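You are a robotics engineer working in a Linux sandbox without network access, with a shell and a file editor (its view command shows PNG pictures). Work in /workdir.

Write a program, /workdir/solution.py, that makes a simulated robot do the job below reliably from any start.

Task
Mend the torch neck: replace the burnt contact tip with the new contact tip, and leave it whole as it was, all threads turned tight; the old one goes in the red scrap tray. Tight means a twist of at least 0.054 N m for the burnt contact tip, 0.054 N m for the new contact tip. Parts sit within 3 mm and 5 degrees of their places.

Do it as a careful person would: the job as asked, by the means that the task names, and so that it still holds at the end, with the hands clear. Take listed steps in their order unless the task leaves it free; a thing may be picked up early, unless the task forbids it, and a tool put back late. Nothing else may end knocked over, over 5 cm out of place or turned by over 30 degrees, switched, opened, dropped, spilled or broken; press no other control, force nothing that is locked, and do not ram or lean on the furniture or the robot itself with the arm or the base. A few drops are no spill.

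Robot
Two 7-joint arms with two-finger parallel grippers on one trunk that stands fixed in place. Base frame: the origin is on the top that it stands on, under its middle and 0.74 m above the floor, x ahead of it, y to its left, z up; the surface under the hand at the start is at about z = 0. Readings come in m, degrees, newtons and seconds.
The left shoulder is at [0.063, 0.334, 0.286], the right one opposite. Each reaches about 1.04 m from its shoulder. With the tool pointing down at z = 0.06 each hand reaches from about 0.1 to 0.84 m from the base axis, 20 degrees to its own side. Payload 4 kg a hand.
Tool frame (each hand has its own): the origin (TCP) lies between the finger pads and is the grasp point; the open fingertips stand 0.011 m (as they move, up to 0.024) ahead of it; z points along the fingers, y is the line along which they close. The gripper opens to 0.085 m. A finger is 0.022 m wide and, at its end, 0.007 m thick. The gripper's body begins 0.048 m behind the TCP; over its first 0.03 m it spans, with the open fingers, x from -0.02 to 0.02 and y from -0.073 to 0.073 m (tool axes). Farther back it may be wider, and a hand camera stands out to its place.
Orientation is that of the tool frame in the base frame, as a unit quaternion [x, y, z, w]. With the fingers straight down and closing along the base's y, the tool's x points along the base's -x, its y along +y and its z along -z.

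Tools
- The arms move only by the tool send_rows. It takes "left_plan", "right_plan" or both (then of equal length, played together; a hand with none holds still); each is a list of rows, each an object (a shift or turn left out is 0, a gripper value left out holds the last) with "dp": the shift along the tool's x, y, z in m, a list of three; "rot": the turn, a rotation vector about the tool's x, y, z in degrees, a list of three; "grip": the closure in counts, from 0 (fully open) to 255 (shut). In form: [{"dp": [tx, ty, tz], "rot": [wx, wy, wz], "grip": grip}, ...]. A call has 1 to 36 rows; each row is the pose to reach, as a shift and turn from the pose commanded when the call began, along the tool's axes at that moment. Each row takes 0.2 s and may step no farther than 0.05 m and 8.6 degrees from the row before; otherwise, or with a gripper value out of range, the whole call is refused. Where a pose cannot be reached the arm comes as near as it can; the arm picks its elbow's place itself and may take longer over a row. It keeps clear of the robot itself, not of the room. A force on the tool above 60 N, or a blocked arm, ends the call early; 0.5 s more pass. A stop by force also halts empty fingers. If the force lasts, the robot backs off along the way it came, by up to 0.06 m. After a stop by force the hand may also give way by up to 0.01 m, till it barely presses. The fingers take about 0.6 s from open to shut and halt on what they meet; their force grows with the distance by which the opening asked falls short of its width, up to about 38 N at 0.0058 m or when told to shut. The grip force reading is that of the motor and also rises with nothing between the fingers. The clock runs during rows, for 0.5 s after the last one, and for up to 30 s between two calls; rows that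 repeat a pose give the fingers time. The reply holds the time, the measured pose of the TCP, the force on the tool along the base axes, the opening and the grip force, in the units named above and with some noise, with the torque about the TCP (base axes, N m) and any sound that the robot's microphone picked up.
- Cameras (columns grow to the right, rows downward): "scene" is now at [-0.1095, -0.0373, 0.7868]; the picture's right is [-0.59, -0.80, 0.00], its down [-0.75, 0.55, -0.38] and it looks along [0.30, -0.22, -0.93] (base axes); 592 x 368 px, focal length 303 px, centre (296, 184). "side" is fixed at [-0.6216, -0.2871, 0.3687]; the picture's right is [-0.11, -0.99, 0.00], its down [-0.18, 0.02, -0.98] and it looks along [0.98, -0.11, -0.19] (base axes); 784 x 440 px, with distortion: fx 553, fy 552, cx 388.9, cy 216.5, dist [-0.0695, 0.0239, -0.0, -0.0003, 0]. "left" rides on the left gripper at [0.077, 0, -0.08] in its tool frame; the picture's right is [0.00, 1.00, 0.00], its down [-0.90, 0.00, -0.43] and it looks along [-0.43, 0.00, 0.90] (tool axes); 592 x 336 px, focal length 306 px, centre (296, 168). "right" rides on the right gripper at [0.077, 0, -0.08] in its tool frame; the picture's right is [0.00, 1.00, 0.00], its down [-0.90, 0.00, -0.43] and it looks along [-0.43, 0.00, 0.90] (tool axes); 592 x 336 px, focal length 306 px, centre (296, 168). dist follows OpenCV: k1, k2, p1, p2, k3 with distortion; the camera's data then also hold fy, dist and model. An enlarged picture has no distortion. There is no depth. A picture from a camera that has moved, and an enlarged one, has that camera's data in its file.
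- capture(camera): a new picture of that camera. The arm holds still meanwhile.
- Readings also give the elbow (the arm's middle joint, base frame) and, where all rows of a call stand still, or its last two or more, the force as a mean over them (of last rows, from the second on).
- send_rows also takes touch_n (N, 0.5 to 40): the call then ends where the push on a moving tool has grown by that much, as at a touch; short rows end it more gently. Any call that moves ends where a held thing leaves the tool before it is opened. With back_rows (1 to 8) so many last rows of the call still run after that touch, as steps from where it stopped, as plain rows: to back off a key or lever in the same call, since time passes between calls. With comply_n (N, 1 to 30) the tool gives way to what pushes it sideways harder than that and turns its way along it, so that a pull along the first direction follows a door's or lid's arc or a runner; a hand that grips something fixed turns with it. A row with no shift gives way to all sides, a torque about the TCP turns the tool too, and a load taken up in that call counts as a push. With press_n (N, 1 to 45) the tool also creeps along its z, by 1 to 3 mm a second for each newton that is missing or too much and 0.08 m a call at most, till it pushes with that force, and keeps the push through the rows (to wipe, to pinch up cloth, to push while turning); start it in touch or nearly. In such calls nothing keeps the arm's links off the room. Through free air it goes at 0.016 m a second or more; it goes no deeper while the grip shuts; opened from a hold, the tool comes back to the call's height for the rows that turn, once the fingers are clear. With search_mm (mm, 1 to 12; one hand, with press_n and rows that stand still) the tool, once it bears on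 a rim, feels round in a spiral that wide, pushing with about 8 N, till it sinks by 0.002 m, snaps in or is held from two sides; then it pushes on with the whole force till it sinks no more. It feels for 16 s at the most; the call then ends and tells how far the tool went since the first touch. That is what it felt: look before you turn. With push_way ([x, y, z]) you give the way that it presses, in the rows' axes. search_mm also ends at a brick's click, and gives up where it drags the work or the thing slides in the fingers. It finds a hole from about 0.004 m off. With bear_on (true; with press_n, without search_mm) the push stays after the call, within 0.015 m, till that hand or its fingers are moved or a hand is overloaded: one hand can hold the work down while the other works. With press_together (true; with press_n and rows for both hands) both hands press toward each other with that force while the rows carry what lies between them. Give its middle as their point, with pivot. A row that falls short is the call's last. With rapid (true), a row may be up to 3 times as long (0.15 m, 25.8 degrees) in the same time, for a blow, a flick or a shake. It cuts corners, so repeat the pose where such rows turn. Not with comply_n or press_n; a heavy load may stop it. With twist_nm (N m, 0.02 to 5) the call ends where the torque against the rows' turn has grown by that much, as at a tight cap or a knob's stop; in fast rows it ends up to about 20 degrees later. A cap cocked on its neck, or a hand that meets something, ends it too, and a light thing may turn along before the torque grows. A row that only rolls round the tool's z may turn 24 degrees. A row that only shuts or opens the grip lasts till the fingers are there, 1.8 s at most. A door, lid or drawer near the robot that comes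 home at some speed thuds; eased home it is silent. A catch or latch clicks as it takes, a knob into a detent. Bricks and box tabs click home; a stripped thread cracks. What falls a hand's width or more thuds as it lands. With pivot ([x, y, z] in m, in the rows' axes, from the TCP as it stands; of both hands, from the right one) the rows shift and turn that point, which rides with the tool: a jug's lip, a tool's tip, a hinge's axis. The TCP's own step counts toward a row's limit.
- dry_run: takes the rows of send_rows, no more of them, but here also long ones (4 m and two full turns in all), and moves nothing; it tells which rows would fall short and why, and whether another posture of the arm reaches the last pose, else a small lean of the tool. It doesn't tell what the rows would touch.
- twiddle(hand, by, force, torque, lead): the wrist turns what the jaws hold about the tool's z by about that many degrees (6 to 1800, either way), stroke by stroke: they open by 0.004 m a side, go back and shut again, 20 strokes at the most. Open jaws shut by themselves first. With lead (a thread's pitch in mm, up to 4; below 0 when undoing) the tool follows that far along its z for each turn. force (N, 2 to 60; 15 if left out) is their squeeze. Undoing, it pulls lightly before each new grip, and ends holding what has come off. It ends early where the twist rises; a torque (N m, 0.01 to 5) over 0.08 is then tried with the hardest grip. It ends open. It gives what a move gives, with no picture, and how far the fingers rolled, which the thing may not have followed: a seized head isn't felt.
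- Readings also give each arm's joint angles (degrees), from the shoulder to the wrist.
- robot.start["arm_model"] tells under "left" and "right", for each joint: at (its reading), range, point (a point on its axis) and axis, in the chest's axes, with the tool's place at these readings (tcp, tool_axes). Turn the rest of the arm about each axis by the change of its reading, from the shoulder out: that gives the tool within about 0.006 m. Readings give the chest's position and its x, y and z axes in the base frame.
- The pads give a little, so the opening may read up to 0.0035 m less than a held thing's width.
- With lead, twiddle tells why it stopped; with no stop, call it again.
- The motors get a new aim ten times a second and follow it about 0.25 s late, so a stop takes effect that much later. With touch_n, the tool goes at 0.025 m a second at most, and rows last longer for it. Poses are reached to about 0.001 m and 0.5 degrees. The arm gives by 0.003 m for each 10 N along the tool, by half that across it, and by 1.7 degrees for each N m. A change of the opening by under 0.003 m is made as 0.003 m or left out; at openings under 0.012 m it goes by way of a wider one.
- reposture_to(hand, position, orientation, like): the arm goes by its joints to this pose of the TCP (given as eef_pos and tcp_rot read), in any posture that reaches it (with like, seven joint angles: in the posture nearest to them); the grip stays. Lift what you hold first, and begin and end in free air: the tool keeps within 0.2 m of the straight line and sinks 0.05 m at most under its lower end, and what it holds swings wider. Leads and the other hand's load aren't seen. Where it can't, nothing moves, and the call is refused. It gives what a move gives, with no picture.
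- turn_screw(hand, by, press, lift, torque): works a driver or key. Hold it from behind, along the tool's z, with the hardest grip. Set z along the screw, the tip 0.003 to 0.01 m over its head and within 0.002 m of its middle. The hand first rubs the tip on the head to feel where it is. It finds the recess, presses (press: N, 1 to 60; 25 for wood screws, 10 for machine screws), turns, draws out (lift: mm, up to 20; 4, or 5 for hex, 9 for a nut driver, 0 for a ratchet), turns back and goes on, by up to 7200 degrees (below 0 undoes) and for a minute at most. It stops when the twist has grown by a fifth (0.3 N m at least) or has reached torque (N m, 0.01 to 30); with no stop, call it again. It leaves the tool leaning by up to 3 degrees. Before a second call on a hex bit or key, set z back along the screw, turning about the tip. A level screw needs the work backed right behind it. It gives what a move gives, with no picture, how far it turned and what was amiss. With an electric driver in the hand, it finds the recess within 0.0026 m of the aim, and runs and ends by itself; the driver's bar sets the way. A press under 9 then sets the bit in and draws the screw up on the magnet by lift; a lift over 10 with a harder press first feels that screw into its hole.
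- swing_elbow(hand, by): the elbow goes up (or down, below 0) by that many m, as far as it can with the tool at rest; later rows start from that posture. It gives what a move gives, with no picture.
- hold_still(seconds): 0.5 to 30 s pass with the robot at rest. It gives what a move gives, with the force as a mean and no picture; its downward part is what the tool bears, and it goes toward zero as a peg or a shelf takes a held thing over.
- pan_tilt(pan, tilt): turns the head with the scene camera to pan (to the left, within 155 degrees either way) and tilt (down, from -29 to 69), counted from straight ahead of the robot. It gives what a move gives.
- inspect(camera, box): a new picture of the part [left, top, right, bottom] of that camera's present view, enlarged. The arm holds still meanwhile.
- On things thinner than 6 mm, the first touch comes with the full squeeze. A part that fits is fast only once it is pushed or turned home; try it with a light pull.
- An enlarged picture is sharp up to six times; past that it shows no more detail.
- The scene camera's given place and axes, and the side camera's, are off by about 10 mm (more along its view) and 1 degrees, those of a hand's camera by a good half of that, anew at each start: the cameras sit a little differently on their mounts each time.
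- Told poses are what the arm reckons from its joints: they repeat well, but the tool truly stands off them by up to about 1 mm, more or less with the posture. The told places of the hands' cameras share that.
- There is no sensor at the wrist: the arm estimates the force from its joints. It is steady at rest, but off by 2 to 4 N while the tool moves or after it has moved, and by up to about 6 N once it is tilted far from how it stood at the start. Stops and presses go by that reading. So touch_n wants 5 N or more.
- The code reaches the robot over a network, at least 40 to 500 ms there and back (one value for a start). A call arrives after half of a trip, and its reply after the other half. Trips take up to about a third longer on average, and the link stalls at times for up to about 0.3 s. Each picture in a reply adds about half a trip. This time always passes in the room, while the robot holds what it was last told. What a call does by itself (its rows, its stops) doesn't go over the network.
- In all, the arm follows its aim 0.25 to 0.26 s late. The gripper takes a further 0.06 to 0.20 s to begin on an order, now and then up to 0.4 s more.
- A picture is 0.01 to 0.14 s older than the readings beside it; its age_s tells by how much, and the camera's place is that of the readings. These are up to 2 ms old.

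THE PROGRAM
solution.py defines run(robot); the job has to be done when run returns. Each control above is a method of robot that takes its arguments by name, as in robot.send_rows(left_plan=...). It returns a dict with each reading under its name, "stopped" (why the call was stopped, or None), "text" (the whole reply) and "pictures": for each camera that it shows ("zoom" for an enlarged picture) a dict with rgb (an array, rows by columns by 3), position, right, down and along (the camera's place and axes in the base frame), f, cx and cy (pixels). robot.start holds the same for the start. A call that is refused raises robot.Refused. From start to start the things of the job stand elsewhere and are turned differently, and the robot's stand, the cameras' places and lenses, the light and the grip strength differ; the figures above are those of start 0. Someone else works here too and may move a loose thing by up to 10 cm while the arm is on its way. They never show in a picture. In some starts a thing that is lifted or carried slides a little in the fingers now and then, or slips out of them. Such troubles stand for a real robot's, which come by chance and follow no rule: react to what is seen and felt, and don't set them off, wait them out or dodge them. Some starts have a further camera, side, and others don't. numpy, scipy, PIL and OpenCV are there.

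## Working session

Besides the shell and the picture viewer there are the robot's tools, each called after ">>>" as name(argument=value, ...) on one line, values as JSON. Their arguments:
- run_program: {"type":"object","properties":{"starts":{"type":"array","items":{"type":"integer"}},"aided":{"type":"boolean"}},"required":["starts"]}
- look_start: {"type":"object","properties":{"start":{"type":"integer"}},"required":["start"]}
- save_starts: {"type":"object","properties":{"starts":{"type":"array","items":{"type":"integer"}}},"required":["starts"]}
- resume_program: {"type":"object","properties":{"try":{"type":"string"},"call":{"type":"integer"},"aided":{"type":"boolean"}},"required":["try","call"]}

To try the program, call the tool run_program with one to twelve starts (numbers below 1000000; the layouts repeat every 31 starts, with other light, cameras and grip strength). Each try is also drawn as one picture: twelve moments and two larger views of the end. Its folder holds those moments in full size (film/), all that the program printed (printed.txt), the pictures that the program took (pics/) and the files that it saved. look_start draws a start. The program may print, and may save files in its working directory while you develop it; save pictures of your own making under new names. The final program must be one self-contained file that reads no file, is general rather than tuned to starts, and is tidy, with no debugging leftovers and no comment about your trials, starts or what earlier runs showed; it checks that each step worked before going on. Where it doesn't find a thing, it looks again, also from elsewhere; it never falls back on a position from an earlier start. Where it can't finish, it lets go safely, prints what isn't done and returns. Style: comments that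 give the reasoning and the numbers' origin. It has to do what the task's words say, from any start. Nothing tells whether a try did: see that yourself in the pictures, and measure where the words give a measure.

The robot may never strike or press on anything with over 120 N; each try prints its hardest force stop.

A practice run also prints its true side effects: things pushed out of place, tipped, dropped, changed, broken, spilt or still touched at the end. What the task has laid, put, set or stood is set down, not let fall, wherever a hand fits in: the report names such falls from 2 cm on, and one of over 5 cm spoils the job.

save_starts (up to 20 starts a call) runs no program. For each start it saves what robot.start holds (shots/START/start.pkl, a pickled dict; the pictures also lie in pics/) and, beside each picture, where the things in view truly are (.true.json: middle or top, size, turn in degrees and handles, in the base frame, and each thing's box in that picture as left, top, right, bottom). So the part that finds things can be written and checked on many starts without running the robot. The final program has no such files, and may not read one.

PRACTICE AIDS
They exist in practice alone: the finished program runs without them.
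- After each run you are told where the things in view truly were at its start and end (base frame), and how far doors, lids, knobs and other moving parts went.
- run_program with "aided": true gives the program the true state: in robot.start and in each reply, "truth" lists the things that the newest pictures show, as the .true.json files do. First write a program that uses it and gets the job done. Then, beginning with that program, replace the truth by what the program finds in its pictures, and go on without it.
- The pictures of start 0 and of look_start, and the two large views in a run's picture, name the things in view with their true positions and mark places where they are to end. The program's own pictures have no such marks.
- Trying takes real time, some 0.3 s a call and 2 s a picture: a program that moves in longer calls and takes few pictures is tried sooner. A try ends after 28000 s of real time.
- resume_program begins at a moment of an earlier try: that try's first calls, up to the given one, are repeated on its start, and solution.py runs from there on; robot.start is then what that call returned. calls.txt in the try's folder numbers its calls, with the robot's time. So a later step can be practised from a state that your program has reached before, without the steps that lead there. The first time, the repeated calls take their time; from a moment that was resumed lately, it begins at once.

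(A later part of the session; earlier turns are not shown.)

```bash
cd /workdir && cat src/h_hand.py src/i_scout.py
```

```text
# ---------------------------------------------------------------- the working hand

class Setback(Exception):
    """Something went otherwise than planned; the step can be tried again."""


class NoWay(Setback):
    """The arm found no clear way to where it was to go."""


class Hand:
    def __init__(self, robot, side, bench):
        self.robot, self.side, self.bench = robot, side, bench
        self.chain = Chain(robot.start, side)
        self.rng = np.random.default_rng(0)
        self.part = self.hold = None    # what it holds, and how
        self.camera_error, self.tint = np.zeros(6), None
        self.lens = View(robot.start['pictures'][side], None)
        self.note(robot.start)

    def note(self, reply):
        self.told, self.stopped = reply['text'], reply['stopped']
        self.read(reply)

    def read(self, reply):
        self.tcp = np.array(reply[self.side + '_eef_pos'])
        self.tool = Rotation.from_quat(reply[self.side + '_tcp_rot']).as_matrix()
        self.joints = np.radians(reply[self.side + '_joint angles'])
        self.width = reply[self.side + '_gripper_width']

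    # ---- jaws

    def rest(self):
        """Lets the arm come to rest. The jaws shut further if their load has slipped out."""
        self.read(self.robot.hold_still(seconds=0.5))
        if self.part and self.width < self.part.width / 2:
            part, self.part = self.part, None
            self.bench.last_seen[part] = self.part_pose()
            raise Setback(f'the {part.name} slipped out of the fingers')

    def moved(self, reply):
        self.note(reply)
        if self.part and (self.stopped or self.width < self.part.width / 2):
            self.rest()

    def send(self, rows, **options):
        self.moved(self.robot.send_rows(**{self.side + '_plan': rows}, **options))

    def part_pose(self):
        axes = self.tool @ self.hold.tool.T
        return self.tcp - axes @ self.hold.tcp, axes[:, 2]

    def set_opening(self, opening):
        if abs(opening - self.width) > 0.001:
            self.send([{'grip': int(np.clip(round(255 * (1 - opening / FULL_OPENING)), 0, 255))}])

    def grasp(self, part, hold):
        self.send([{'grip': 255}])
        if self.width < part.width / 2:
            self.set_opening(hold.opening)
            return False
        self.part, self.hold = part, hold
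        self.bench.forget(part)
        return True

    def release(self):
        self.bench.parts[self.part], self.part = self.part_pose(), None
        self.set_opening(max(self.hold.opening, self.width + 0.01))

    def skins(self):
        skins = hand_skins(round(self.width, 3))
        if self.part:
            skins = skins + [(solid.skin(0.005) - self.hold.tcp) @ self.hold.tool for solid in self.part.solids]
        return skins

    # ---- short moves

    def rows(self, tcps, tools):
        """Rows count from the pose last commanded. Reckoning them from the measured one makes up for the sag."""
        turns = Rotation.from_matrix(self.tool.T @ tools).as_rotvec(degrees=True)
        return [{'dp': list(shift), 'rot': list(rot)} for shift, rot in zip((tcps - self.tcp) @ self.tool, turns)]

    def straight_rows(self, tcp, tool, step):
        """Rows of this length to a pose, turning at most 8 degrees each."""
        whole = Rotation.from_matrix(self.tool.T @ tool).as_rotvec()
        count = max(min(np.linalg.norm(tcp - self.tcp) / step, 36), np.degrees(np.linalg.norm(whole)) / 8, 1)
        shares = np.linspace(0, 1, int(np.ceil(count)) + 1)[1:, None]
        return self.rows(self.tcp + shares * (tcp - self.tcp), self.tool @ Rotation.from_rotvec(shares * whole).as_matrix())

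    def allows(self, rows):
        """Whether the robot, which keeps its own distance from its body, would follow these rows."""
        return 'every row is in reach' in self.robot.dry_run(**{self.side + '_plan': rows})['text']

    def slide(self, tcp, tool=None, step=0.02, **options):
        """A short straight move. The joints stick within a millimetre, so fine aiming is done on the way."""
        self.send(self.straight_rows(tcp, self.tool if tool is None else tool, step), **options)

    def feel(self, tcp, force=6.0):
        """Goes straight there unless it touches something first, and returns how far short it stopped.

        The force reading drifts by some newtons in motion, so an early touch is tried again, harder."""
        way = unit(tcp - self.tcp)
        self.slide(tcp, step=0.002, touch_n=force)
        if self.stopped and (tcp - self.tcp) @ way > 0.007:
            self.slide(tcp, step=0.002, touch_n=force + 3)
        return (tcp - self.tcp) @ way

    def feel_in(self):
        """Feels round in a spiral till the held part sinks into its place. It finds that from 5 mm off."""
        self.send([{}] * 2, press_n=6, search_mm=5, push_way=list(-UP @ self.tool))

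    def way_out(self, tcp, tool, opening, length, *without):
        """The roomier way to or from a grip: along the fingers, or upward within the plane of the pads."""
        ways = [-length * tool[:, 2], length * unit(UP - tool[:, 1] * tool[2, 1])]
        gaps = [clearance(self.bench.solids(*without), hand_skins(opening), np.linspace(tcp, tcp + way, 8)[1:],
                          np.tile(tool, (7, 1, 1)), 0.008).min() for way in ways]
        return ways[int(gaps[1] > gaps[0] + 0.001)]

    def withdraw(self, length, *without):
        self.slide(self.tcp + self.way_out(self.tcp, self.tool, round(self.width, 3), length, *without))

    # ---- long moves

    def efforts(self, tcps, tools):
        """How far the arm has to go to each of these poses."""
        return travel(self.joints, self.chain.posture(np.array(tcps), np.array(tools))[0])

    def ranked(self, turns, least=0.003, plenty=0.012, like=None):
        """Of these (gap, tcp, tool), the poses with enough room: any with the axes `like` first, then the handiest."""
        turns = [option for option in turns if option[0] > least]
        if not turns:
            return []
        gaps, tcps, tools = zip(*turns)
        costs = self.efforts(tcps, tools) - 80 * np.minimum(gaps, plenty)
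        if like is not None:
            costs -= 100 * (np.abs(np.array(tools) - like).max((1, 2)) < 0.08)
        return [turns[i][1:] for i in np.argsort(costs)]

    def swing(self, joints, tcp, tool):
        """One leg of a route. Close to its own body the robot refuses to go by its joints, but follows rows."""
        try:
            self.moved(self.robot.reposture_to(hand=self.side, position=list(tcp), like=list(np.degrees(joints)),
                                               orientation=list(Rotation.from_matrix(tool).as_quat())))
        except self.robot.Refused:
            tcps, tools, _, _ = self.chain.forward(trace(np.array([self.joints, joints]), 0.013))
            shares = np.linspace(0, 1, len(tcps))[:, None]
            rows = self.rows(tcps + (1 - shares) * (self.tcp - tcps[0]) + shares * (tcp - tcps[-1]), tools)[1:]
            if len(rows) > 36 or not self.allows(rows):
                return False
            self.send(rows)
        if self.stopped:
            raise Setback(f'the arm was stopped on its way ({self.stopped})')
        return True

    def go(self, tcp, tool, then=None):
        """Goes there by a clear route. True if it got there, and can slide on to the point `then`."""
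        solids, then = [BENCH] + self.bench.solids(), tcp if then is None else then
        goal = self.chain.easy_posture(solids, np.array([tcp, then]), np.array([tool, tool]))
        for wider in (0, 0.015, 0.03) if goal is not None else ():
            body = [solid.grown(wider) for solid in self.bench.robot + self.chain.column] if wider else []
            corners = plan_route(self.chain, solids + body, self.skins(), self.joints, goal, self.part is not None, self.rng)
            if corners is None:
                break
            if all(self.swing(*corner) for corner in zip(corners[:-1], *self.chain.forward(corners)[:2])):
                if self.swing(goal, tcp, tool):
                    return then is tcp or self.allows(self.straight_rows(then, tool, 0.02))
        return False

    def go_to_one(self, options, purpose):
        """Tries the options (hover point, tool axes, final point, anything) in turn, and returns the one taken."""
        for option in itertools.islice(options, 12):
            if self.go(*option[:3]):
                return option
        raise NoWay(f'found no way to {purpose}')

    def begin_turn(self, hover, point, opening, spans, *without):
        """Hovers upright where the hand has room, at the point, to turn by one of these spans (degrees, to the
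        left above 0). Returns its axes and that span."""
        tools = np.array([pointing_down(yaw) for yaw in range(0, 360, 10)])
        points = np.tile(point, (len(tools), 1))
        gaps = room(self.chain, self.bench.solids(*without), points, tools, [opening], 0.03)
        gaps[self.chain.posture(points, tools)[1] < JOINT_MARGIN] = -1
        for span in spans:
            least = np.min([np.roll(gaps, -np.sign(span) * k) for k in range(abs(span) // 10 + 1)], axis=0)
            for _, tool in self.ranked(zip(least, points, tools), 0.002, 0.015)[:6:2]:
                stroke = np.array([turn(UP, share * span) @ tool for share in np.linspace(0, 1, 9)])
                if self.go(hover, tool) and self.allows(self.rows(points[:9], stroke)):
                    return tool, span
        raise NoWay('found no room to turn the hand over the neck')

    # ---- its camera

    def view(self, picture, calibrated):
        """The told TCP and the nominal mount place the camera more steadily than the picture's own data."""
        if self.tint is None:
            self.tint = bench_tint(picture)
        view = View(picture, self.tint)
        tool = view.axes @ CAMERA_AXES.T
        view.position = self.tcp + tool @ CAMERA_PLACE
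        view.screens = [solid.moved(self.tcp, tool).grown(0.0005 if calibrated else 0.006)
                        for solid in finger_solids(self.width)]
        view.screens += [solid.grown(0.002) for solid in self.bench.robot + self.chain.column]
        return view.remounted(self.camera_error) if calibrated else view

    def overview(self, calibrated=True):
        self.rest()
        view = self.view(self.robot.capture(camera=self.side)['pictures'][self.side], calibrated)
        if self.part:
            view.screens += [solid.grown(0.004) for solid in self.part.solids_at(self.part_pose())]
        return view

    def close_up(self, point, radius, calibrated=True):
        """An enlarged picture of what lies within the radius of a point."""
        self.rest()
        self.lens.position, self.lens.axes = self.tcp + self.tool @ CAMERA_PLACE, self.tool @ CAMERA_AXES
        window = self.lens.remounted(self.camera_error).window(point, radius)
        return self.view(self.robot.inspect(camera=self.side, box=window)['pictures']['zoom'], calibrated)

    def look_at(self, point, reach, avoiding=()):
        """Brings the camera to where it sees all round the point, steeply, and not as the given views did."""
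        leans = [np.eye(3)] + [turn(level(way), lean) for lean in (18, 36) for way in range(0, 360, 45)]
        tools = np.array([lean @ pointing_down(yaw) for lean in leans for yaw in range(0, 360, 30)] * 2)
        distances = np.repeat([reach, reach + 0.08], len(tools) // 2)
        sights = tools @ turn([0, 1, 0], -18)[:, 2]     # a little above the picture's middle, clear of the fingers
        eyes = point - distances[:, None] * sights
        tcps = eyes - tools @ CAMERA_PLACE
        solids = self.bench.solids()
        gaps = room(self.chain, solids, tcps, tools, [round(self.width, 3)], 0.02)
        around, efforts = point + ring(0.018, 0.004, n=8), self.efforts(tcps, tools)
        screens = [solid for solid in solids + self.chain.column if solid.distance(point) > 0.002]

        def cost(i):
            return (efforts[i] + 2 * distances[i] + 1.5 * sights[i, 2] - 10 * gaps[i]
                    + 1.5 * hidden(around, eyes[i], screens).mean()
                    + sum(angle_between(sights[i], point - view.position) < 22 for view in avoiding))
        order = sorted(np.flatnonzero((gaps > 0.008) & (sights[:, 2] < -0.7)), key=cost)
        self.go_to_one(((tcps[i], tools[i], None) for i in order), 'look there')


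# ---------------------------------------------------------------- looking round

class Scout:
    """Keeps what is known of the bench up to date, with the head's camera and the working hand's."""

    def __init__(self, robot):
        self.robot, self.bench, self.hand = robot, Bench(), None
        self.chains = {side: Chain(robot.start, side) for side in ('left', 'right')}
        self.scene_tint = None
        self.sightings = {}     # the close-ups of each part where it now is

    # ---- the workplace

    def arm_solids(self, side, reply):
        return self.chains[side].solids(np.radians(reply[side + '_joint angles']), reply[side + '_gripper_width'])

    def scene_view(self, picture, reply):
        if self.scene_tint is None:
            self.scene_tint = bench_tint(picture)
        view = View(picture, self.scene_tint)
        arms = self.arm_solids('left', reply) + self.arm_solids('right', reply)
        view.screens = [solid.grown(0.006) for solid in POLE + arms]
        return view

    def scene_views(self, pan, around=None):
        """The head's picture with this pan, and an enlarged one round a point.

        The head's camera is off by up to 3 cm, and differently with each pan; the clamp shows by how much."""
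        reply = self.robot.pan_tilt(pan=float(np.clip(pan, -150, 150)), tilt=68)
        views = [self.scene_view(self.robot.capture(camera='scene')['pictures']['scene'], reply)]
        if around is not None:
            zoom = self.robot.inspect(camera='scene', box=views[0].window(around, 0.24))
            views.append(self.scene_view(zoom['pictures']['zoom'], reply))
        clamp = self.bench.clamp
        if clamp is not None:
            seen, score = search(views, clamp_template, pose_grid(clamp, 0.056, 0.008, clamp[2:]), 0.008, 2)
            for view in views if score > 0.25 else ():
                view.position += (clamp - seen) * [1, 1, 0]
        return views

    def survey(self):
        bench, start = self.bench, self.robot.start
        clamp = find_clamp([self.scene_view(start['pictures']['scene'], start)])
        for pan in (0, -50, 50, -100, 100):
            if clamp is None:
                clamp = find_clamp(self.scene_views(pan))
        if clamp is None:
            raise Setback("didn't find the torch neck in its clamp")

        # An arm can't point down within 0.25 m of its own shoulder, so the farther one works.
        side, idle = ('left', 'right') if clamp[1] < 0 else ('right', 'left')
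        self.hand = Hand(self.robot, side, bench)
        bench.robot = POLE + HEAD + self.arm_solids(idle, self.park(idle))
        pan = pan_toward(clamp)
        ahead = self.scene_views(pan, clamp * [1, 1, 0])
        closer = find_clamp(ahead)
        bench.clamp = clamp if closer is None else closer
        views = self.scene_views(pan + 70) + self.scene_views(pan - 70) + ahead
        bench.leaflet, bench.tray = find_leaflet(views[:3], bench.clamp), find_tray(views)
        bench.wall_off(self.arm_solids(side, start))
        bench.parts[NOZZLE] = NOZZLE.standing(bench.clamp, NOZZLE_SEAT)
        bench.overviews = views

    def park(self, side):
        """Turns the idle arm out to its own side, upper arm upright, so that it is slim and out of the way."""
        joints = [-90, 8, 0, 97, 0, 75, self.robot.start[side + '_joint angles'][6]]
        tcp, tool, _, _ = self.chains[side].forward(np.radians(joints))
        try:
            return self.robot.reposture_to(hand=side, position=list(tcp[0]), like=joints,
                                           orientation=list(Rotation.from_matrix(tool[0]).as_quat()))
        except self.robot.Refused:
            return self.robot.hold_still(seconds=0.5)

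    def calibrate(self):
        """Measures the clamp and the hand camera's mount together, then the things round the clamp."""
        bench, hand = self.bench, self.hand
        torch, overviews, close_ups = bench.clamp * [1, 1, 0], [], []
        # A little toward its own shoulder, the open hand has more room beside the idle arm.
        foot = torch + 0.03 * level(bearing(hand.chain.shoulder - torch))
        tool, span = hand.begin_turn(foot + 0.29 * UP, foot + 0.29 * UP, FULL_OPENING, (130, -130, 90, -90, 60, -60))
        for share, height in ((0, 0.29), (0.5, 0.21), (1, 0.29)):
            if share:
                hand.go(foot + height * UP, turn(UP, share * span) @ tool)
            overviews.append(hand.overview(calibrated=False))
            close_ups.append(hand.close_up(torch + 0.06 * UP, 0.095, calibrated=False))
        near = pose_grid(bench.clamp, 0.024, 0.008, bench.clamp[2] + np.array([-5, 0, 5]))
        error, clamp, support = fit_camera_and_clamp(close_ups, search(close_ups, clamp_template, near, 0.008, 5)[0])
        if support < 0.6:
            raise Setback("couldn't measure the clamp")
        hand.camera_error = error

        shift = (clamp - bench.clamp) * [1, 1, 0]
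        for view in bench.overviews:
            view.position += shift
        overviews = [view.remounted(error) for view in overviews]
        bench.clamp, bench.overviews = clamp, bench.overviews + overviews
        bench.parts = {part: part.standing(clamp, part.seat) for part in (NOZZLE, OLD_TIP)}
        bench.holder, bench.tray = find_holder(overviews), find_tray(bench.overviews)
        if bench.leaflet is not None:
            near = pose_grid(bench.leaflet + shift, 0.02, 0.01, bench.leaflet[2] + np.arange(-6, 7, 3))
            bench.leaflet = search(bench.overviews, leaflet_template, near, 0.01, 3)[0]
        bench.map_spots(hand.chain.column)

    # ---- loose things

    def look_round(self, hints, centre, reach):
        """Yields places with the hand camera's picture of each: the hints first, then the bench round the centre."""
        def places():
            yield from hints
            unseen = self.bench.spots
            while len(unseen):
                spot = unseen[np.argmin(np.abs(np.linalg.norm(unseen - centre, axis=1) - 0.12))]
                unseen = unseen[np.linalg.norm(unseen - spot, axis=1) > 0.7 * reach]
                yield spot

        for spot in itertools.islice(places(), 16):
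            try:
                self.hand.look_at(spot, reach)
            except NoWay:
                continue
            yield spot, self.hand.overview()

    def locate_tray(self, last=None):
        centre = (self.bench.clamp if last is None else last) * [1, 1, 0]
        for _, overview in self.look_round([] if last is None else [centre], centre, 0.3):
            self.bench.tray = find_tray([overview])
            if self.bench.tray is not None:
                return
        raise Setback("didn't find the scrap tray")

    def candidates(self, part, views):
        """Points where these views show a patch that could be the part, and that no known thing accounts for."""
        bench, points = self.bench, []
        others = bench.standing_screens() + [solid.grown(0.004) for other, pose in bench.parts.items()
                                             if other is not part for solid in other.solids_at(pose)]
        for view, look in itertools.product(views, part.marks):
            points += [point for point in view.blobs(look, 0.6 * part.width, 1.2e-4, 2.5 * part.width * part.length)
                       if bench.bears(point) and not hidden(point, view.position, others)]
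        return distinct(points, 0.025)

    def close_up(self, part, point):
        view = self.hand.close_up(point, 0.75 * part.length)
        view.screens += self.bench.standing_screens()
        return view

    def locate(self, part):
        """Finds a part: where it last was, then wherever a picture hints at it, then all round."""
        bench, tried = self.bench, []
        last = bench.forget(part)
        if last is not None and bench.over_neck(last) and self.rise_on_neck(part, last) is not None:
            return
        centre = (bench.clamp if last is None else last[0]) * [1, 1, 0]

        def hints():
            if last is None:
                yield from self.candidates(part, bench.overviews[::-1])[:3]
            yield centre
            yield from self.candidates(part, self.scene_views(pan_toward(centre), centre))[:3]

        for spot, overview in self.look_round(hints(), centre, 0.22):
            points = [point for point in self.candidates(part, [overview])
                      if sum(np.linalg.norm(point - other) < 0.02 for other in tried) < 2]
            for point in by_distance(points, spot)[:2]:
                tried.append(point)
                if not overview.shows(point + ring(0.6 * part.length, 0.0)).all():
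                    with contextlib.suppress(NoWay):
                        self.hand.look_at(point, 0.22, [overview])
                        overview = self.hand.overview()
                        point = by_distance(self.candidates(part, [overview]) or [point], point)[0]
                view = self.close_up(part, point)
                pose, support = recognise(view, part, point, bench.floor_at)
                if support > 0.42:
                    bench.parts[part], self.sightings[part] = pose, [view]
                    return
        raise Setback(f"didn't find the {part.name}")

    def look_again(self, part):
        """Measures a part anew from where the hand is, if that shows it. It must still be about where it was."""
        pose = self.bench.parts[part]
        view = self.close_up(part, pose[0])
        if view.shows(pose[0] + np.vstack(part.silhouette(pose)[1]) @ any_frame(pose[1]).T).mean() < 0.3:
            return
        lean = 0.1 if upright(pose) else 4
        alone, support = fit_part([view], part, pose, (0.003, 0.003, 0.001), lean)
        if support < 0.38 or np.linalg.norm(alone[0] - pose[0]) > 0.006:
            self.bench.forget(part)
            raise Setback(f'the {part.name} is no longer where it was')
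        if upright(pose) or np.linalg.norm(alone[0] - pose[0]) > 0.003 or angle_between(alone[1], pose[1]) > 6:
            self.sightings[part], self.bench.parts[part] = [view], alone
        else:
            self.sightings[part].append(view)
            self.bench.parts[part] = fit_part(self.sightings[part], part, alone, 0.002, lean, (0.002, 0.001, 0.0006))[0]

    def rise_on_neck(self, part, last):
        """How far above its seat a part stands on the neck, as seen from above; None if it isn't there."""
        bench, hand = self.bench, self.hand
        seat = part.standing(bench.clamp, part.seat)
        expected = np.clip(last[0][2] - seat[0][2], 0, 0.02)
        bench.parts[part] = part.standing(bench.clamp, part.seat + expected)
        hand.set_opening(top_hold(part).opening)
        turns = best_turns(hand.chain, bench.solids(), top_hold(part), (seat[0] + (part.length + expected) * UP, UP))
        hand.go_to_one(((tcp, tool, None) for tcp, tool in hand.ranked(turns)[::2]), 'look at the neck')
        view = hand.close_up(seat[0] + part.length / 3 * UP, 0.035)
        pose, support = best_fit(fit_part([view], part, (seat[0] + rise * UP, UP), (0.0004, 0.0004, 0.004), 0.1)
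                                 for rise in (0, 0.006, 0.012, 0.018))
        if support < 0.55:
            bench.forget(part)
            return None
        bench.parts[part] = pose
        return pose[0][2] - seat[0][2]

    def tray_holds(self, part):
        """Whether a patch of the part's size shows against the tray's red floor."""
        self.hand.look_at(self.bench.tray * [1, 1, 0], 0.22)
        patches = self.hand.overview().blobs('not red', 0.01, 6e-5, 2.5 * part.width * part.length)
        return any(self.bench.in_tray(patch) for patch in patches)

    def is_bare(self, spot):
        """Whether the hand's camera sees nothing but wood round this spot."""
        points = spot + np.vstack([ring(radius, 0.004, n=16) for radius in (0.007, 0.014, 0.021)])
        votes, _ = self.hand.overview().votes('wood', points, 1)
        return np.mean(votes < -0.3) < 0.12

    def measure_hold(self):
        """Where the held tip really sits in the fingers. Its shank mirrors them, so a fit may be weak though it
        is right; only a clearly better one elsewhere shows that the tip has slid or swung."""
        hand = self.hand
        middle, axis = hand.part_pose()
        view = hand.close_up(middle, 0.032)
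        pose, support = fit_part([view], hand.part, (middle, axis), 0.002, 4)
        if support < 0.65:
            guesses = [(middle + slid * way, turn(hand.tool[:, 1], swung) @ axis)
                       for way in (-axis, hand.tool[:, 2]) for slid in (0, 0.005, 0.01) for swung in (0, -15, 15)]
            other, better = best_fit(fit_part([view], hand.part, guess, 0.004, 10) for guess in guesses)
            pose, support = (other, better) if better > support + 0.2 else (pose, support)
        if support > 0.55:
            axes = frame(pose[1], (hand.tool @ hand.hold.tool.T)[:, 0])
            hand.hold = dataclasses.replace(hand.hold, tcp=(hand.tcp - pose[0]) @ axes, tool=axes.T @ hand.tool)

    def neck_offset(self):
        """How far to the side the neck's top seems from here. The held tip is seen with the same errors, so
        they cancel. Along the line of sight one picture tells too little."""
        expected = NECK_RING.standing(self.bench.clamp, NECK_RING.seat)
        view = self.hand.close_up(expected[0], 0.012)
        view.screens += self.hand.part.solids_at(self.hand.part_pose())
        pose, support = fit_part([view], NECK_RING, expected, 0.002, 0.1, (0.003, 0.0015, 0.0008, 0.0005))
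        aside = unit(np.cross(UP, expected[0] - view.position))
        return aside * ((pose[0] - expected[0]) @ aside) * (support > 0.5)
```

```bash
cd /workdir && cat src/j_job.py
```

```text
# ---------------------------------------------------------------- the job

class Job:
    """Each step begins from what is known at the time, so that it can be begun again after a setback."""

    def __init__(self, robot):
        self.robot, self.scout = robot, Scout(robot)
        self.bench = self.scout.bench
        self.staged = []    # poses in which a part was laid out before
        # How the hand was turned when it drew a part off the neck and when it stood it on the bench.
        # Doing both alike on the way back leaves the part turned as it was.
        self.drawn_with, self.stood_with = {}, {}
        self.loose_rise = None      # how high the new tip seemed to stand before it was screwed in

    @property
    def hand(self):
        return self.scout.hand

    def find(self, part):
        """The part's pose, after a search if it has moved or was dropped."""
        if part not in self.bench.parts:
            self.scout.locate(part)
        return self.bench.parts[part]

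    # ---- taking things

    def take(self, part, grips):
        """Shuts the jaws on a part with the first of these grips (tcp, tool, hold) that the arm can reach.
        Returns the way back out."""
        bench, hand = self.bench, self.hand
        if not grips:
            raise Setback(f'found no room to grip the {part.name}')
        before = bench.parts[part]
        length = 0.04 + part.length / 2 * upright(before)
        hand.set_opening(grips[0][2].opening)
        hover, tool, tcp, hold = hand.go_to_one(
            ((tcp + hand.way_out(tcp, tool, hold.opening, length, part), tool, tcp, hold) for tcp, tool, hold in grips),
            f'take the {part.name}')
        hand.set_opening(hold.opening)

        # Someone may have moved it while the arm was on its way.
        self.scout.look_again(part)
        after = bench.parts[part]
        swing = np.eye(3) if upright(before) else turn(UP, bearing(after[1]) - bearing(before[1]))
        back, tcp, tool = swing @ (hover - tcp), after[0] + swing @ (tcp - before[0]), swing @ tool
        hand.slide(tcp + back * (1 - 0.02 / length), tool, step=0.005)
        if hand.feel(tcp, 8) > 0.003 or not hand.grasp(part, hold):
            hand.slide(hover)
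            bench.forget(part)
            raise Setback(f'missed the {part.name}')
        return back

    def take_upright(self, part):
        hold = top_hold(part)
        turns = best_turns(self.hand.chain, self.bench.solids(part, NEW_TIP, OLD_TIP, NECK), hold, (self.find(part)[0], UP))
        self.take(part, [(tcp, tool, hold) for tcp, tool in self.hand.ranked(turns, like=self.stood_with.pop(part, None))[::2]])

    def pick_up(self, part, *kinds):
        """Lifts a part off the bench: with the first kind of holds that there is room for, else any way that works."""
        bench, hand, scout = self.bench, self.hand, self.scout
        pose = self.find(part)
        if upright(pose):
            self.take_upright(part)
            hand.slide(hand.tcp + 0.015 * UP)
            return
        if bench.gap_at(pose[0], part) < 0.05:
            # In a tight place a second view, from another side, pins it down better.
            hand.look_at(pose[0], 0.2, scout.sightings[part])
            scout.look_again(part)
        pose, solids = bench.parts[part], bench.solids(part)

        def grips():
            for holds in kinds:
                yield sorted(((gap - 0.001 * rank - 0.03 * abs(tool[2, 1]), tcp, tool, hold) for rank, hold in enumerate(holds)
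                              for gap, tcp, tool in best_turns(hand.chain, solids + [BENCH.grown(-0.002)], hold, pose, 0.012)
                              if gap > 0.005), key=lambda grip: -grip[0])[:4]
            yield sorted(free_grips(hand.chain, [BENCH] + solids, part, pose),
                         key=lambda grip: 0.002 * hand.efforts([grip[1]], [grip[2]])[0] - grip[0])

        for choice in filter(None, grips()):
            with contextlib.suppress(NoWay):
                back = self.take(part, [grip[1:] for grip in choice])
                hand.slide(hand.tcp + 0.7 * back)
                return
        raise NoWay(f'found no way to grip the {part.name}')

    def neck_holds(self, part, goal):
        """The slanted holds with which the hand has room to stand this part upright on the neck."""
        solids = self.bench.solids(NEW_TIP, OLD_TIP, NOZZLE, NECK)
        holds = slanted_holds(part)
        gaps = [min(best_turns(self.hand.chain, solids, hold, goal)[0][0], 0.012) for hold in holds]
        return [hold for hold, gap in zip(holds, gaps) if gap > max(gaps) - 0.002]

    def bring_to_neck(self, part, goal, height):
        """Brings a part upright to this height over its goal. A lying one is taken with the fingers aslant; where
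        there is no room for that, it is first laid out in the open, if need be by way of a steeper hold."""
        bench, hand = self.bench, self.hand
        kinds = self.neck_holds(part, goal), slanted_holds(part, (74, 82, 90, 98))
        for _ in range(4):
            if hand.part is None:
                self.pick_up(part, *kinds)
            if hand.hold.slant < 66 and hand.hold.width == part.width:
                if part is NEW_TIP:
                    self.scout.measure_hold()
                turns = best_turns(hand.chain, bench.solids(NEW_TIP, NECK), hand.hold, goal)
                turns = hand.ranked(turns, 0.004, 0.018, self.drawn_with.get(part))
                with contextlib.suppress(NoWay):
                    hand.go_to_one(((tcp + height * UP, tool, tcp) for tcp, tool in turns[::2]), 'the neck')
                    return
            try:
                self.lay_out(part, kinds[0])
            except NoWay:
                self.lay_out(part, kinds[1])
        raise Setback(f"couldn't get the right grip on the {part.name}")

    # ---- setting things down

    def lower(self, tcp, tool):
        """Lowers the held part by feel and lets go. It may have slid out by 2 cm, and so touch down early."""
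        hand, part = self.hand, self.hand.part
        hand.slide(tcp + 0.028 * UP, tool)
        if hand.feel(tcp - 0.005 * UP) > 0.029:
            raise Setback(f'something is in the way of the {part.name}')
        hand.release()
        hand.withdraw(0.075 if part is NOZZLE else 0.05, part)

    def set_down(self, options):
        """Sets the held part on the bench at the first of these tool poses that the arm can reach."""
        bench, hand, part = self.bench, self.hand, self.hand.part
        _, tool, tcp = hand.go_to_one(((tcp + 0.04 * UP, tool, tcp) for tcp, tool in options), f'put down the {part.name}')
        spot = hand.part_pose()[0] * [1, 1, 0]
        if not self.scout.is_bare(spot):
            bench.spots = bench.spots[np.linalg.norm(bench.spots - spot, axis=1) > 0.05]
            raise Setback(f'something lies where the {part.name} was to go')
        self.lower(tcp, tool)

    def resting_poses(self, spot, leans):
        """Tool poses that rest the held part on this spot; the hand leans where the arm needs it to."""
        hand = self.hand
        leans = [np.eye(3)] + [turn(level(way), lean) for lean in leans for way in range(0, 360, 30)]
        tools = np.array([lean @ pointing_down(yaw) for lean in leans for yaw in range(0, 360, 30)])
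        body = np.vstack(hand.skins()[-len(hand.part.solids):]) @ tools.transpose(0, 2, 1)
        tcps = spot - body.mean(1) * [1, 1, 0] - np.outer(body[..., 2].min(1), UP)
        gaps = room(hand.chain, self.bench.solids(), tcps + 0.002 * UP, tools, [hand.hold.opening])
        return hand.ranked(zip(gaps, tcps, tools))[::3]

    def lay_out(self, part, holds):
        """Lays the held part on the open bench so that one of these holds can take it.

        It may be rolled about its axis, and, where the hand has no room otherwise, touch down with one end first."""
        bench, hand = self.bench, self.hand
        solids, body = bench.solids() + [BENCH.grown(-0.002)], np.vstack([solid.skin(0.004) for solid in part.solids])
        tilts, spins = (grid.ravel() for grid in np.meshgrid([0, 10, 20, 30], range(-48, 49, 4)))

        def options():
            for pose in itertools.islice(staging_poses(hand.chain, bench, part, holds, hand.tcp, self.staged), 60):
                frames = frame(pose[1], UP) @ Rotation.from_euler('YZ', np.column_stack([-tilts, spins]), degrees=True).as_matrix()
                middles = pose[0] * [1, 1, 0] - np.outer((frames[:, 2] @ body.T).min(1), UP)
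                tcp, tool = hand.hold.at(middles, frames)
                gaps = room(hand.chain, solids, tcp, tool, [hand.hold.opening])
                i = np.argmax(np.where(gaps > 0.006, 2000 * gaps - tilts - 40 * np.abs(tool[:, 2, 1]) - 10 * tool[:, 2, 2], -np.inf))
                if gaps[i] > 0.006:
                    self.staged.append(pose)
                    yield tcp[i], tool[i]
        self.set_down(options())
        bench.forget(part)

    def nozzle_spots(self):
        """Where the nozzle can stand: near the torch, but clear of all that the hand has yet to do there."""
        bench, goal = self.bench, NEW_TIP.standing(self.bench.clamp, TIP_LOOSE)
        busy = [goal[0], bench.parts.get(NEW_TIP, goal)[0]]
        staging = staging_poses(self.hand.chain, bench, NEW_TIP, self.neck_holds(NEW_TIP, goal), busy[-1])
        for middle, axis in itertools.islice(staging, 1):
            busy += [middle, middle + 0.05 * axis]
        spots = bench.open_spots(0.035, NOZZLE)
        worth = -np.linalg.norm(spots[:, :2] - bench.clamp[:2], axis=1)
        for point in busy:
            worth += 3 * np.minimum(np.linalg.norm(spots[:, :2] - point[:2], axis=1), 0.11)
        return distinct(spots[np.argsort(-worth)], 0.025)

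    # ---- the threads

    def turn_tip(self, part, way, most, **how):
        """Turns a tip in the neck (way 1 tightens, -1 undoes) till the robot tells why it stopped, and returns
        that and the degrees turned. Each call makes one stroke; more in one call swing the camera all round."""
        hand, hold = self.hand, top_hold(part)
        point = np.append(self.bench.clamp[:2], self.bench.parts[part][0][2] + hold.tcp[2])
        hand.set_opening(hold.opening)
        tool, span = hand.begin_turn(point + 0.045 * UP, point, 0.022, -way * np.array([150, 120, 90, 60]), part)
        if hand.feel(point, 8) > 0.003:
            raise Setback(f'the jaws met something on their way to the {part.name}')
        turned = 0
        while True:
            hand.note(self.robot.twiddle(hand=hand.side, by=-int(span), lead=way * PITCH_MM, **how))
            text = hand.told
            turned += abs(float(re.search(r'fingers rolled: (\S+)', text).group(1))) if 'stopped' in text else abs(span)
            if 'stopped' in text or turned >= most:
                return text, turned
            hand.slide(np.append(point[:2], hand.tcp[2]), tool)

    def unscrew(self, part):
        # The thread is 5 mm long, or three and a half turns; five are plenty.
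        text, _ = self.turn_tip(part, -1, 1800, force=40)
        if 'come off its thread' not in text or not self.hand.grasp(part, top_hold(part)):
            raise Setback(f"the {part.name} didn't come off")
        self.hand.slide(self.hand.tcp + 0.025 * UP, step=0.005)

    def upright_at(self, middle):
        """The tool's pose that stands the held part upright there, with the hand turned as it now is."""
        hand = self.hand
        return hand.hold.at(middle, frame(UP, (hand.tool @ hand.hold.tool.T)[:, 0]))

    def insert(self):
        """Stands the new tip in the neck's bore. Its pilot has 1.2 mm of play there, and on the rim it stands 3 mm higher."""
        hand, scout = self.hand, self.scout
        goal = NEW_TIP.standing(self.bench.clamp, TIP_LOOSE)[0]
        self.bring_to_neck(NEW_TIP, (goal, UP), 0.03)
        for height in (0.018, 0.008):
            scout.measure_hold()
            if angle_between(hand.part_pose()[1], UP) > 8:
                raise Setback('the new tip has swung round in the fingers')
            tcp, tool = self.upright_at(goal + (scout.neck_offset() if height < 0.01 else 0))
            hand.slide(tcp + height * UP, tool, step=0.003)
        hand.feel(tcp - 0.003 * UP, 5)
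        if hand.tcp[2] > tcp[2] + 0.0007:
            hand.feel_in()
        if hand.tcp[2] > tcp[2] + 0.0017:
            hand.slide(tcp + 0.02 * UP)
            raise Setback("the new tip didn't find the bore")
        hand.release()
        hand.slide(hand.tcp + 0.04 * UP)

    # ---- the steps

    def get_ready(self):
        """The new tip and the tray are found before anything is taken apart."""
        self.find(NEW_TIP)
        if self.bench.tray is None:
            self.scout.locate_tray()

    def take_off_nozzle(self):
        bench, hand = self.bench, self.hand
        if hand.part is None and not bench.over_neck(self.find(NOZZLE)):
            return
        spots = self.nozzle_spots()
        if hand.part is None:
            self.take_upright(NOZZLE)
            self.drawn_with[NOZZLE] = hand.tool
            # It leaves its seat at about 8 N. It must then clear the tip even if it has slid by 2 cm.
            hand.slide(hand.tcp + 0.012 * UP, step=0.004)
            hand.slide(hand.tcp + (TIP_SEAT + OLD_TIP.length - NOZZLE_SEAT + 0.016) * UP)
        self.set_down(option for least in (0.012, 0.006) for spot in spots for option in hand.ranked(
            best_turns(hand.chain, bench.solids(), hand.hold, NOZZLE.standing(spot)), least)[:3:2])
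        self.stood_with[NOZZLE] = hand.tool
        self.scout.look_again(NOZZLE)

    def scrap_old_tip(self):
        bench, hand, scout = self.bench, self.hand, self.scout
        if hand.part is None:
            if bench.over_neck(self.find(OLD_TIP)):
                self.unscrew(OLD_TIP)
            elif bench.tray is not None and bench.in_tray(bench.parts[OLD_TIP][0]):
                return
            else:
                self.pick_up(OLD_TIP)
        expected = bench.tray
        options = self.resting_poses(np.append(expected[:2], TRAY_FLOOR), (12, 24, 36, 48))
        _, tool, tcp = hand.go_to_one(((tcp + 0.06 * UP, tool, tcp) for tcp, tool in options), 'the scrap tray')
        seen = find_tray([hand.overview()])
        if seen is None:
            scout.locate_tray(expected)
        else:
            bench.tray = seen
        if seen is None or np.linalg.norm(seen[:2] - expected[:2]) > 0.015:
            raise Setback("the scrap tray isn't where it was")
        self.lower(tcp + (seen - expected) * [1, 1, 0], tool)
        if not scout.tray_holds(OLD_TIP):
            bench.forget(OLD_TIP)
            raise Setback("the burnt tip doesn't show in the tray")

    def fit_new_tip(self):
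        bench, hand, scout = self.bench, self.hand, self.scout
        if hand.part is None:
            scout.locate(NEW_TIP)
        if hand.part or not bench.over_neck(bench.parts[NEW_TIP]):
            self.insert()
            self.loose_rise = scout.rise_on_neck(NEW_TIP, bench.parts[NEW_TIP])
            if self.loose_rise is None:
                raise Setback("the new tip doesn't stand in the neck")
        # 0.1 N m is nearly twice what counts as tight, and a little short of where the pads slip.
        text, _ = self.turn_tip(NEW_TIP, 1, 1500, force=20, torque=0.1)
        hand.withdraw(0.045, NEW_TIP)
        rise = scout.rise_on_neck(NEW_TIP, bench.parts[NEW_TIP])
        if rise is None or 'rose to the torque' not in text:
            raise Setback("the new tip didn't come tight")
        # Seen from above, a height may be 3 mm off, but alike in both looks. So having sunk counts as well.
        thread = TIP_LOOSE - TIP_SEAT
        if rise > thread / 2 and (self.loose_rise or thread) - rise < thread / 2:
            self.unscrew(NEW_TIP)
            raise Setback('the new tip jammed above its seat')

    def refit_nozzle(self):
        bench, hand = self.bench, self.hand
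        seat = NOZZLE.standing(bench.clamp, NOZZLE_SEAT)
        if hand.part or not bench.over_neck(self.find(NOZZLE)):
            self.bring_to_neck(NOZZLE, seat, TIP_SEAT + NEW_TIP.length - NOZZLE_SEAT + 0.028)
            tcp, tool = self.upright_at(seat[0])
            hand.slide(tcp + 0.09 * UP, tool, step=0.005)
            if hand.feel(tcp, 8) > 0.025:
                # It has caught on the tip's collar or on the diffuser.
                hand.feel_in()
                if hand.feel(np.append(hand.tcp[:2], tcp[2]), 8) > 0.025:
                    hand.slide(tcp + 0.1 * UP)
                    raise Setback("the nozzle didn't go over the diffuser")
            if hand.hold.slant > 20:
                hand.release()
                hand.withdraw(0.075, NOZZLE)
        if hand.part is None:
            self.take_upright(NOZZLE)
        # The push fit snaps home at about 15 N.
        hand.slide(hand.tcp - 0.03 * UP, step=0.0015, touch_n=25)
        snapped = 'snap' in hand.told
        hand.release()
        hand.withdraw(0.075, NOZZLE)
        rise = self.scout.rise_on_neck(NOZZLE, bench.parts[NOZZLE])
        if rise is None or rise > (0.0035 if snapped else 0.002):
            raise Setback("the nozzle isn't home")

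    # ---- seeing it through

    def back_off(self):
        """After a setback, empty jaws let go of whatever they have shut on, and the hand gets some room."""
        hand = self.hand
        if hand is None:
            return
        hand.rest()
        if hand.part is None and hand.width < 0.04:
            hand.set_opening(max(hand.width + 0.008, 0.026))
        if clearance([BENCH] + self.bench.solids(), hand.skins(), hand.tcp[None], hand.tool[None], 0.02)[0] < 0.01:
            hand.withdraw(0.045)

    def attempt(self, step, tries=6):
        """Whether a step worked in the end. A picture with nothing usable in it can make a fit's algebra fail."""
        for again in range(tries):
            try:
                if again:
                    self.back_off()
                step()
                return True
            except (Setback, self.robot.Refused, ValueError) as trouble:
                print('Setback:', trouble)
        return False

    def stand_clear(self):
        """Sets down what the hand may still hold, and lifts it clear of the work."""
        bench, hand = self.bench, self.hand
        if hand.part:
            spots = by_distance(bench.open_spots(0.04), hand.tcp)
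            self.set_down(pose for spot in distinct(spots, 0.04) for pose in self.resting_poses(spot, ())[:2])
        hand.go(np.append(hand.tcp[:2], max(hand.tcp[2], 0.27)), hand.tool)

    def do(self):
        steps = [(self.scout.survey, 'find the torch'),
                 (self.scout.calibrate, 'measure the torch'),
                 (self.get_ready, 'find the new tip and the scrap tray'),
                 (self.take_off_nozzle, 'take off the nozzle'),
                 (self.scrap_old_tip, 'put the burnt tip in the scrap tray'),
                 (self.fit_new_tip, 'screw the new tip in tight'),
                 (self.refit_nozzle, 'put the nozzle back on')]
        while steps and self.attempt(steps[0][0]):
            steps.pop(0)
        if self.hand:
            self.attempt(self.stand_clear, 3)
        print('Not done: ' + '; '.join(name for _, name in steps) if steps else 'The torch neck is mended.')


def run(robot):
    Job(robot).do()
```

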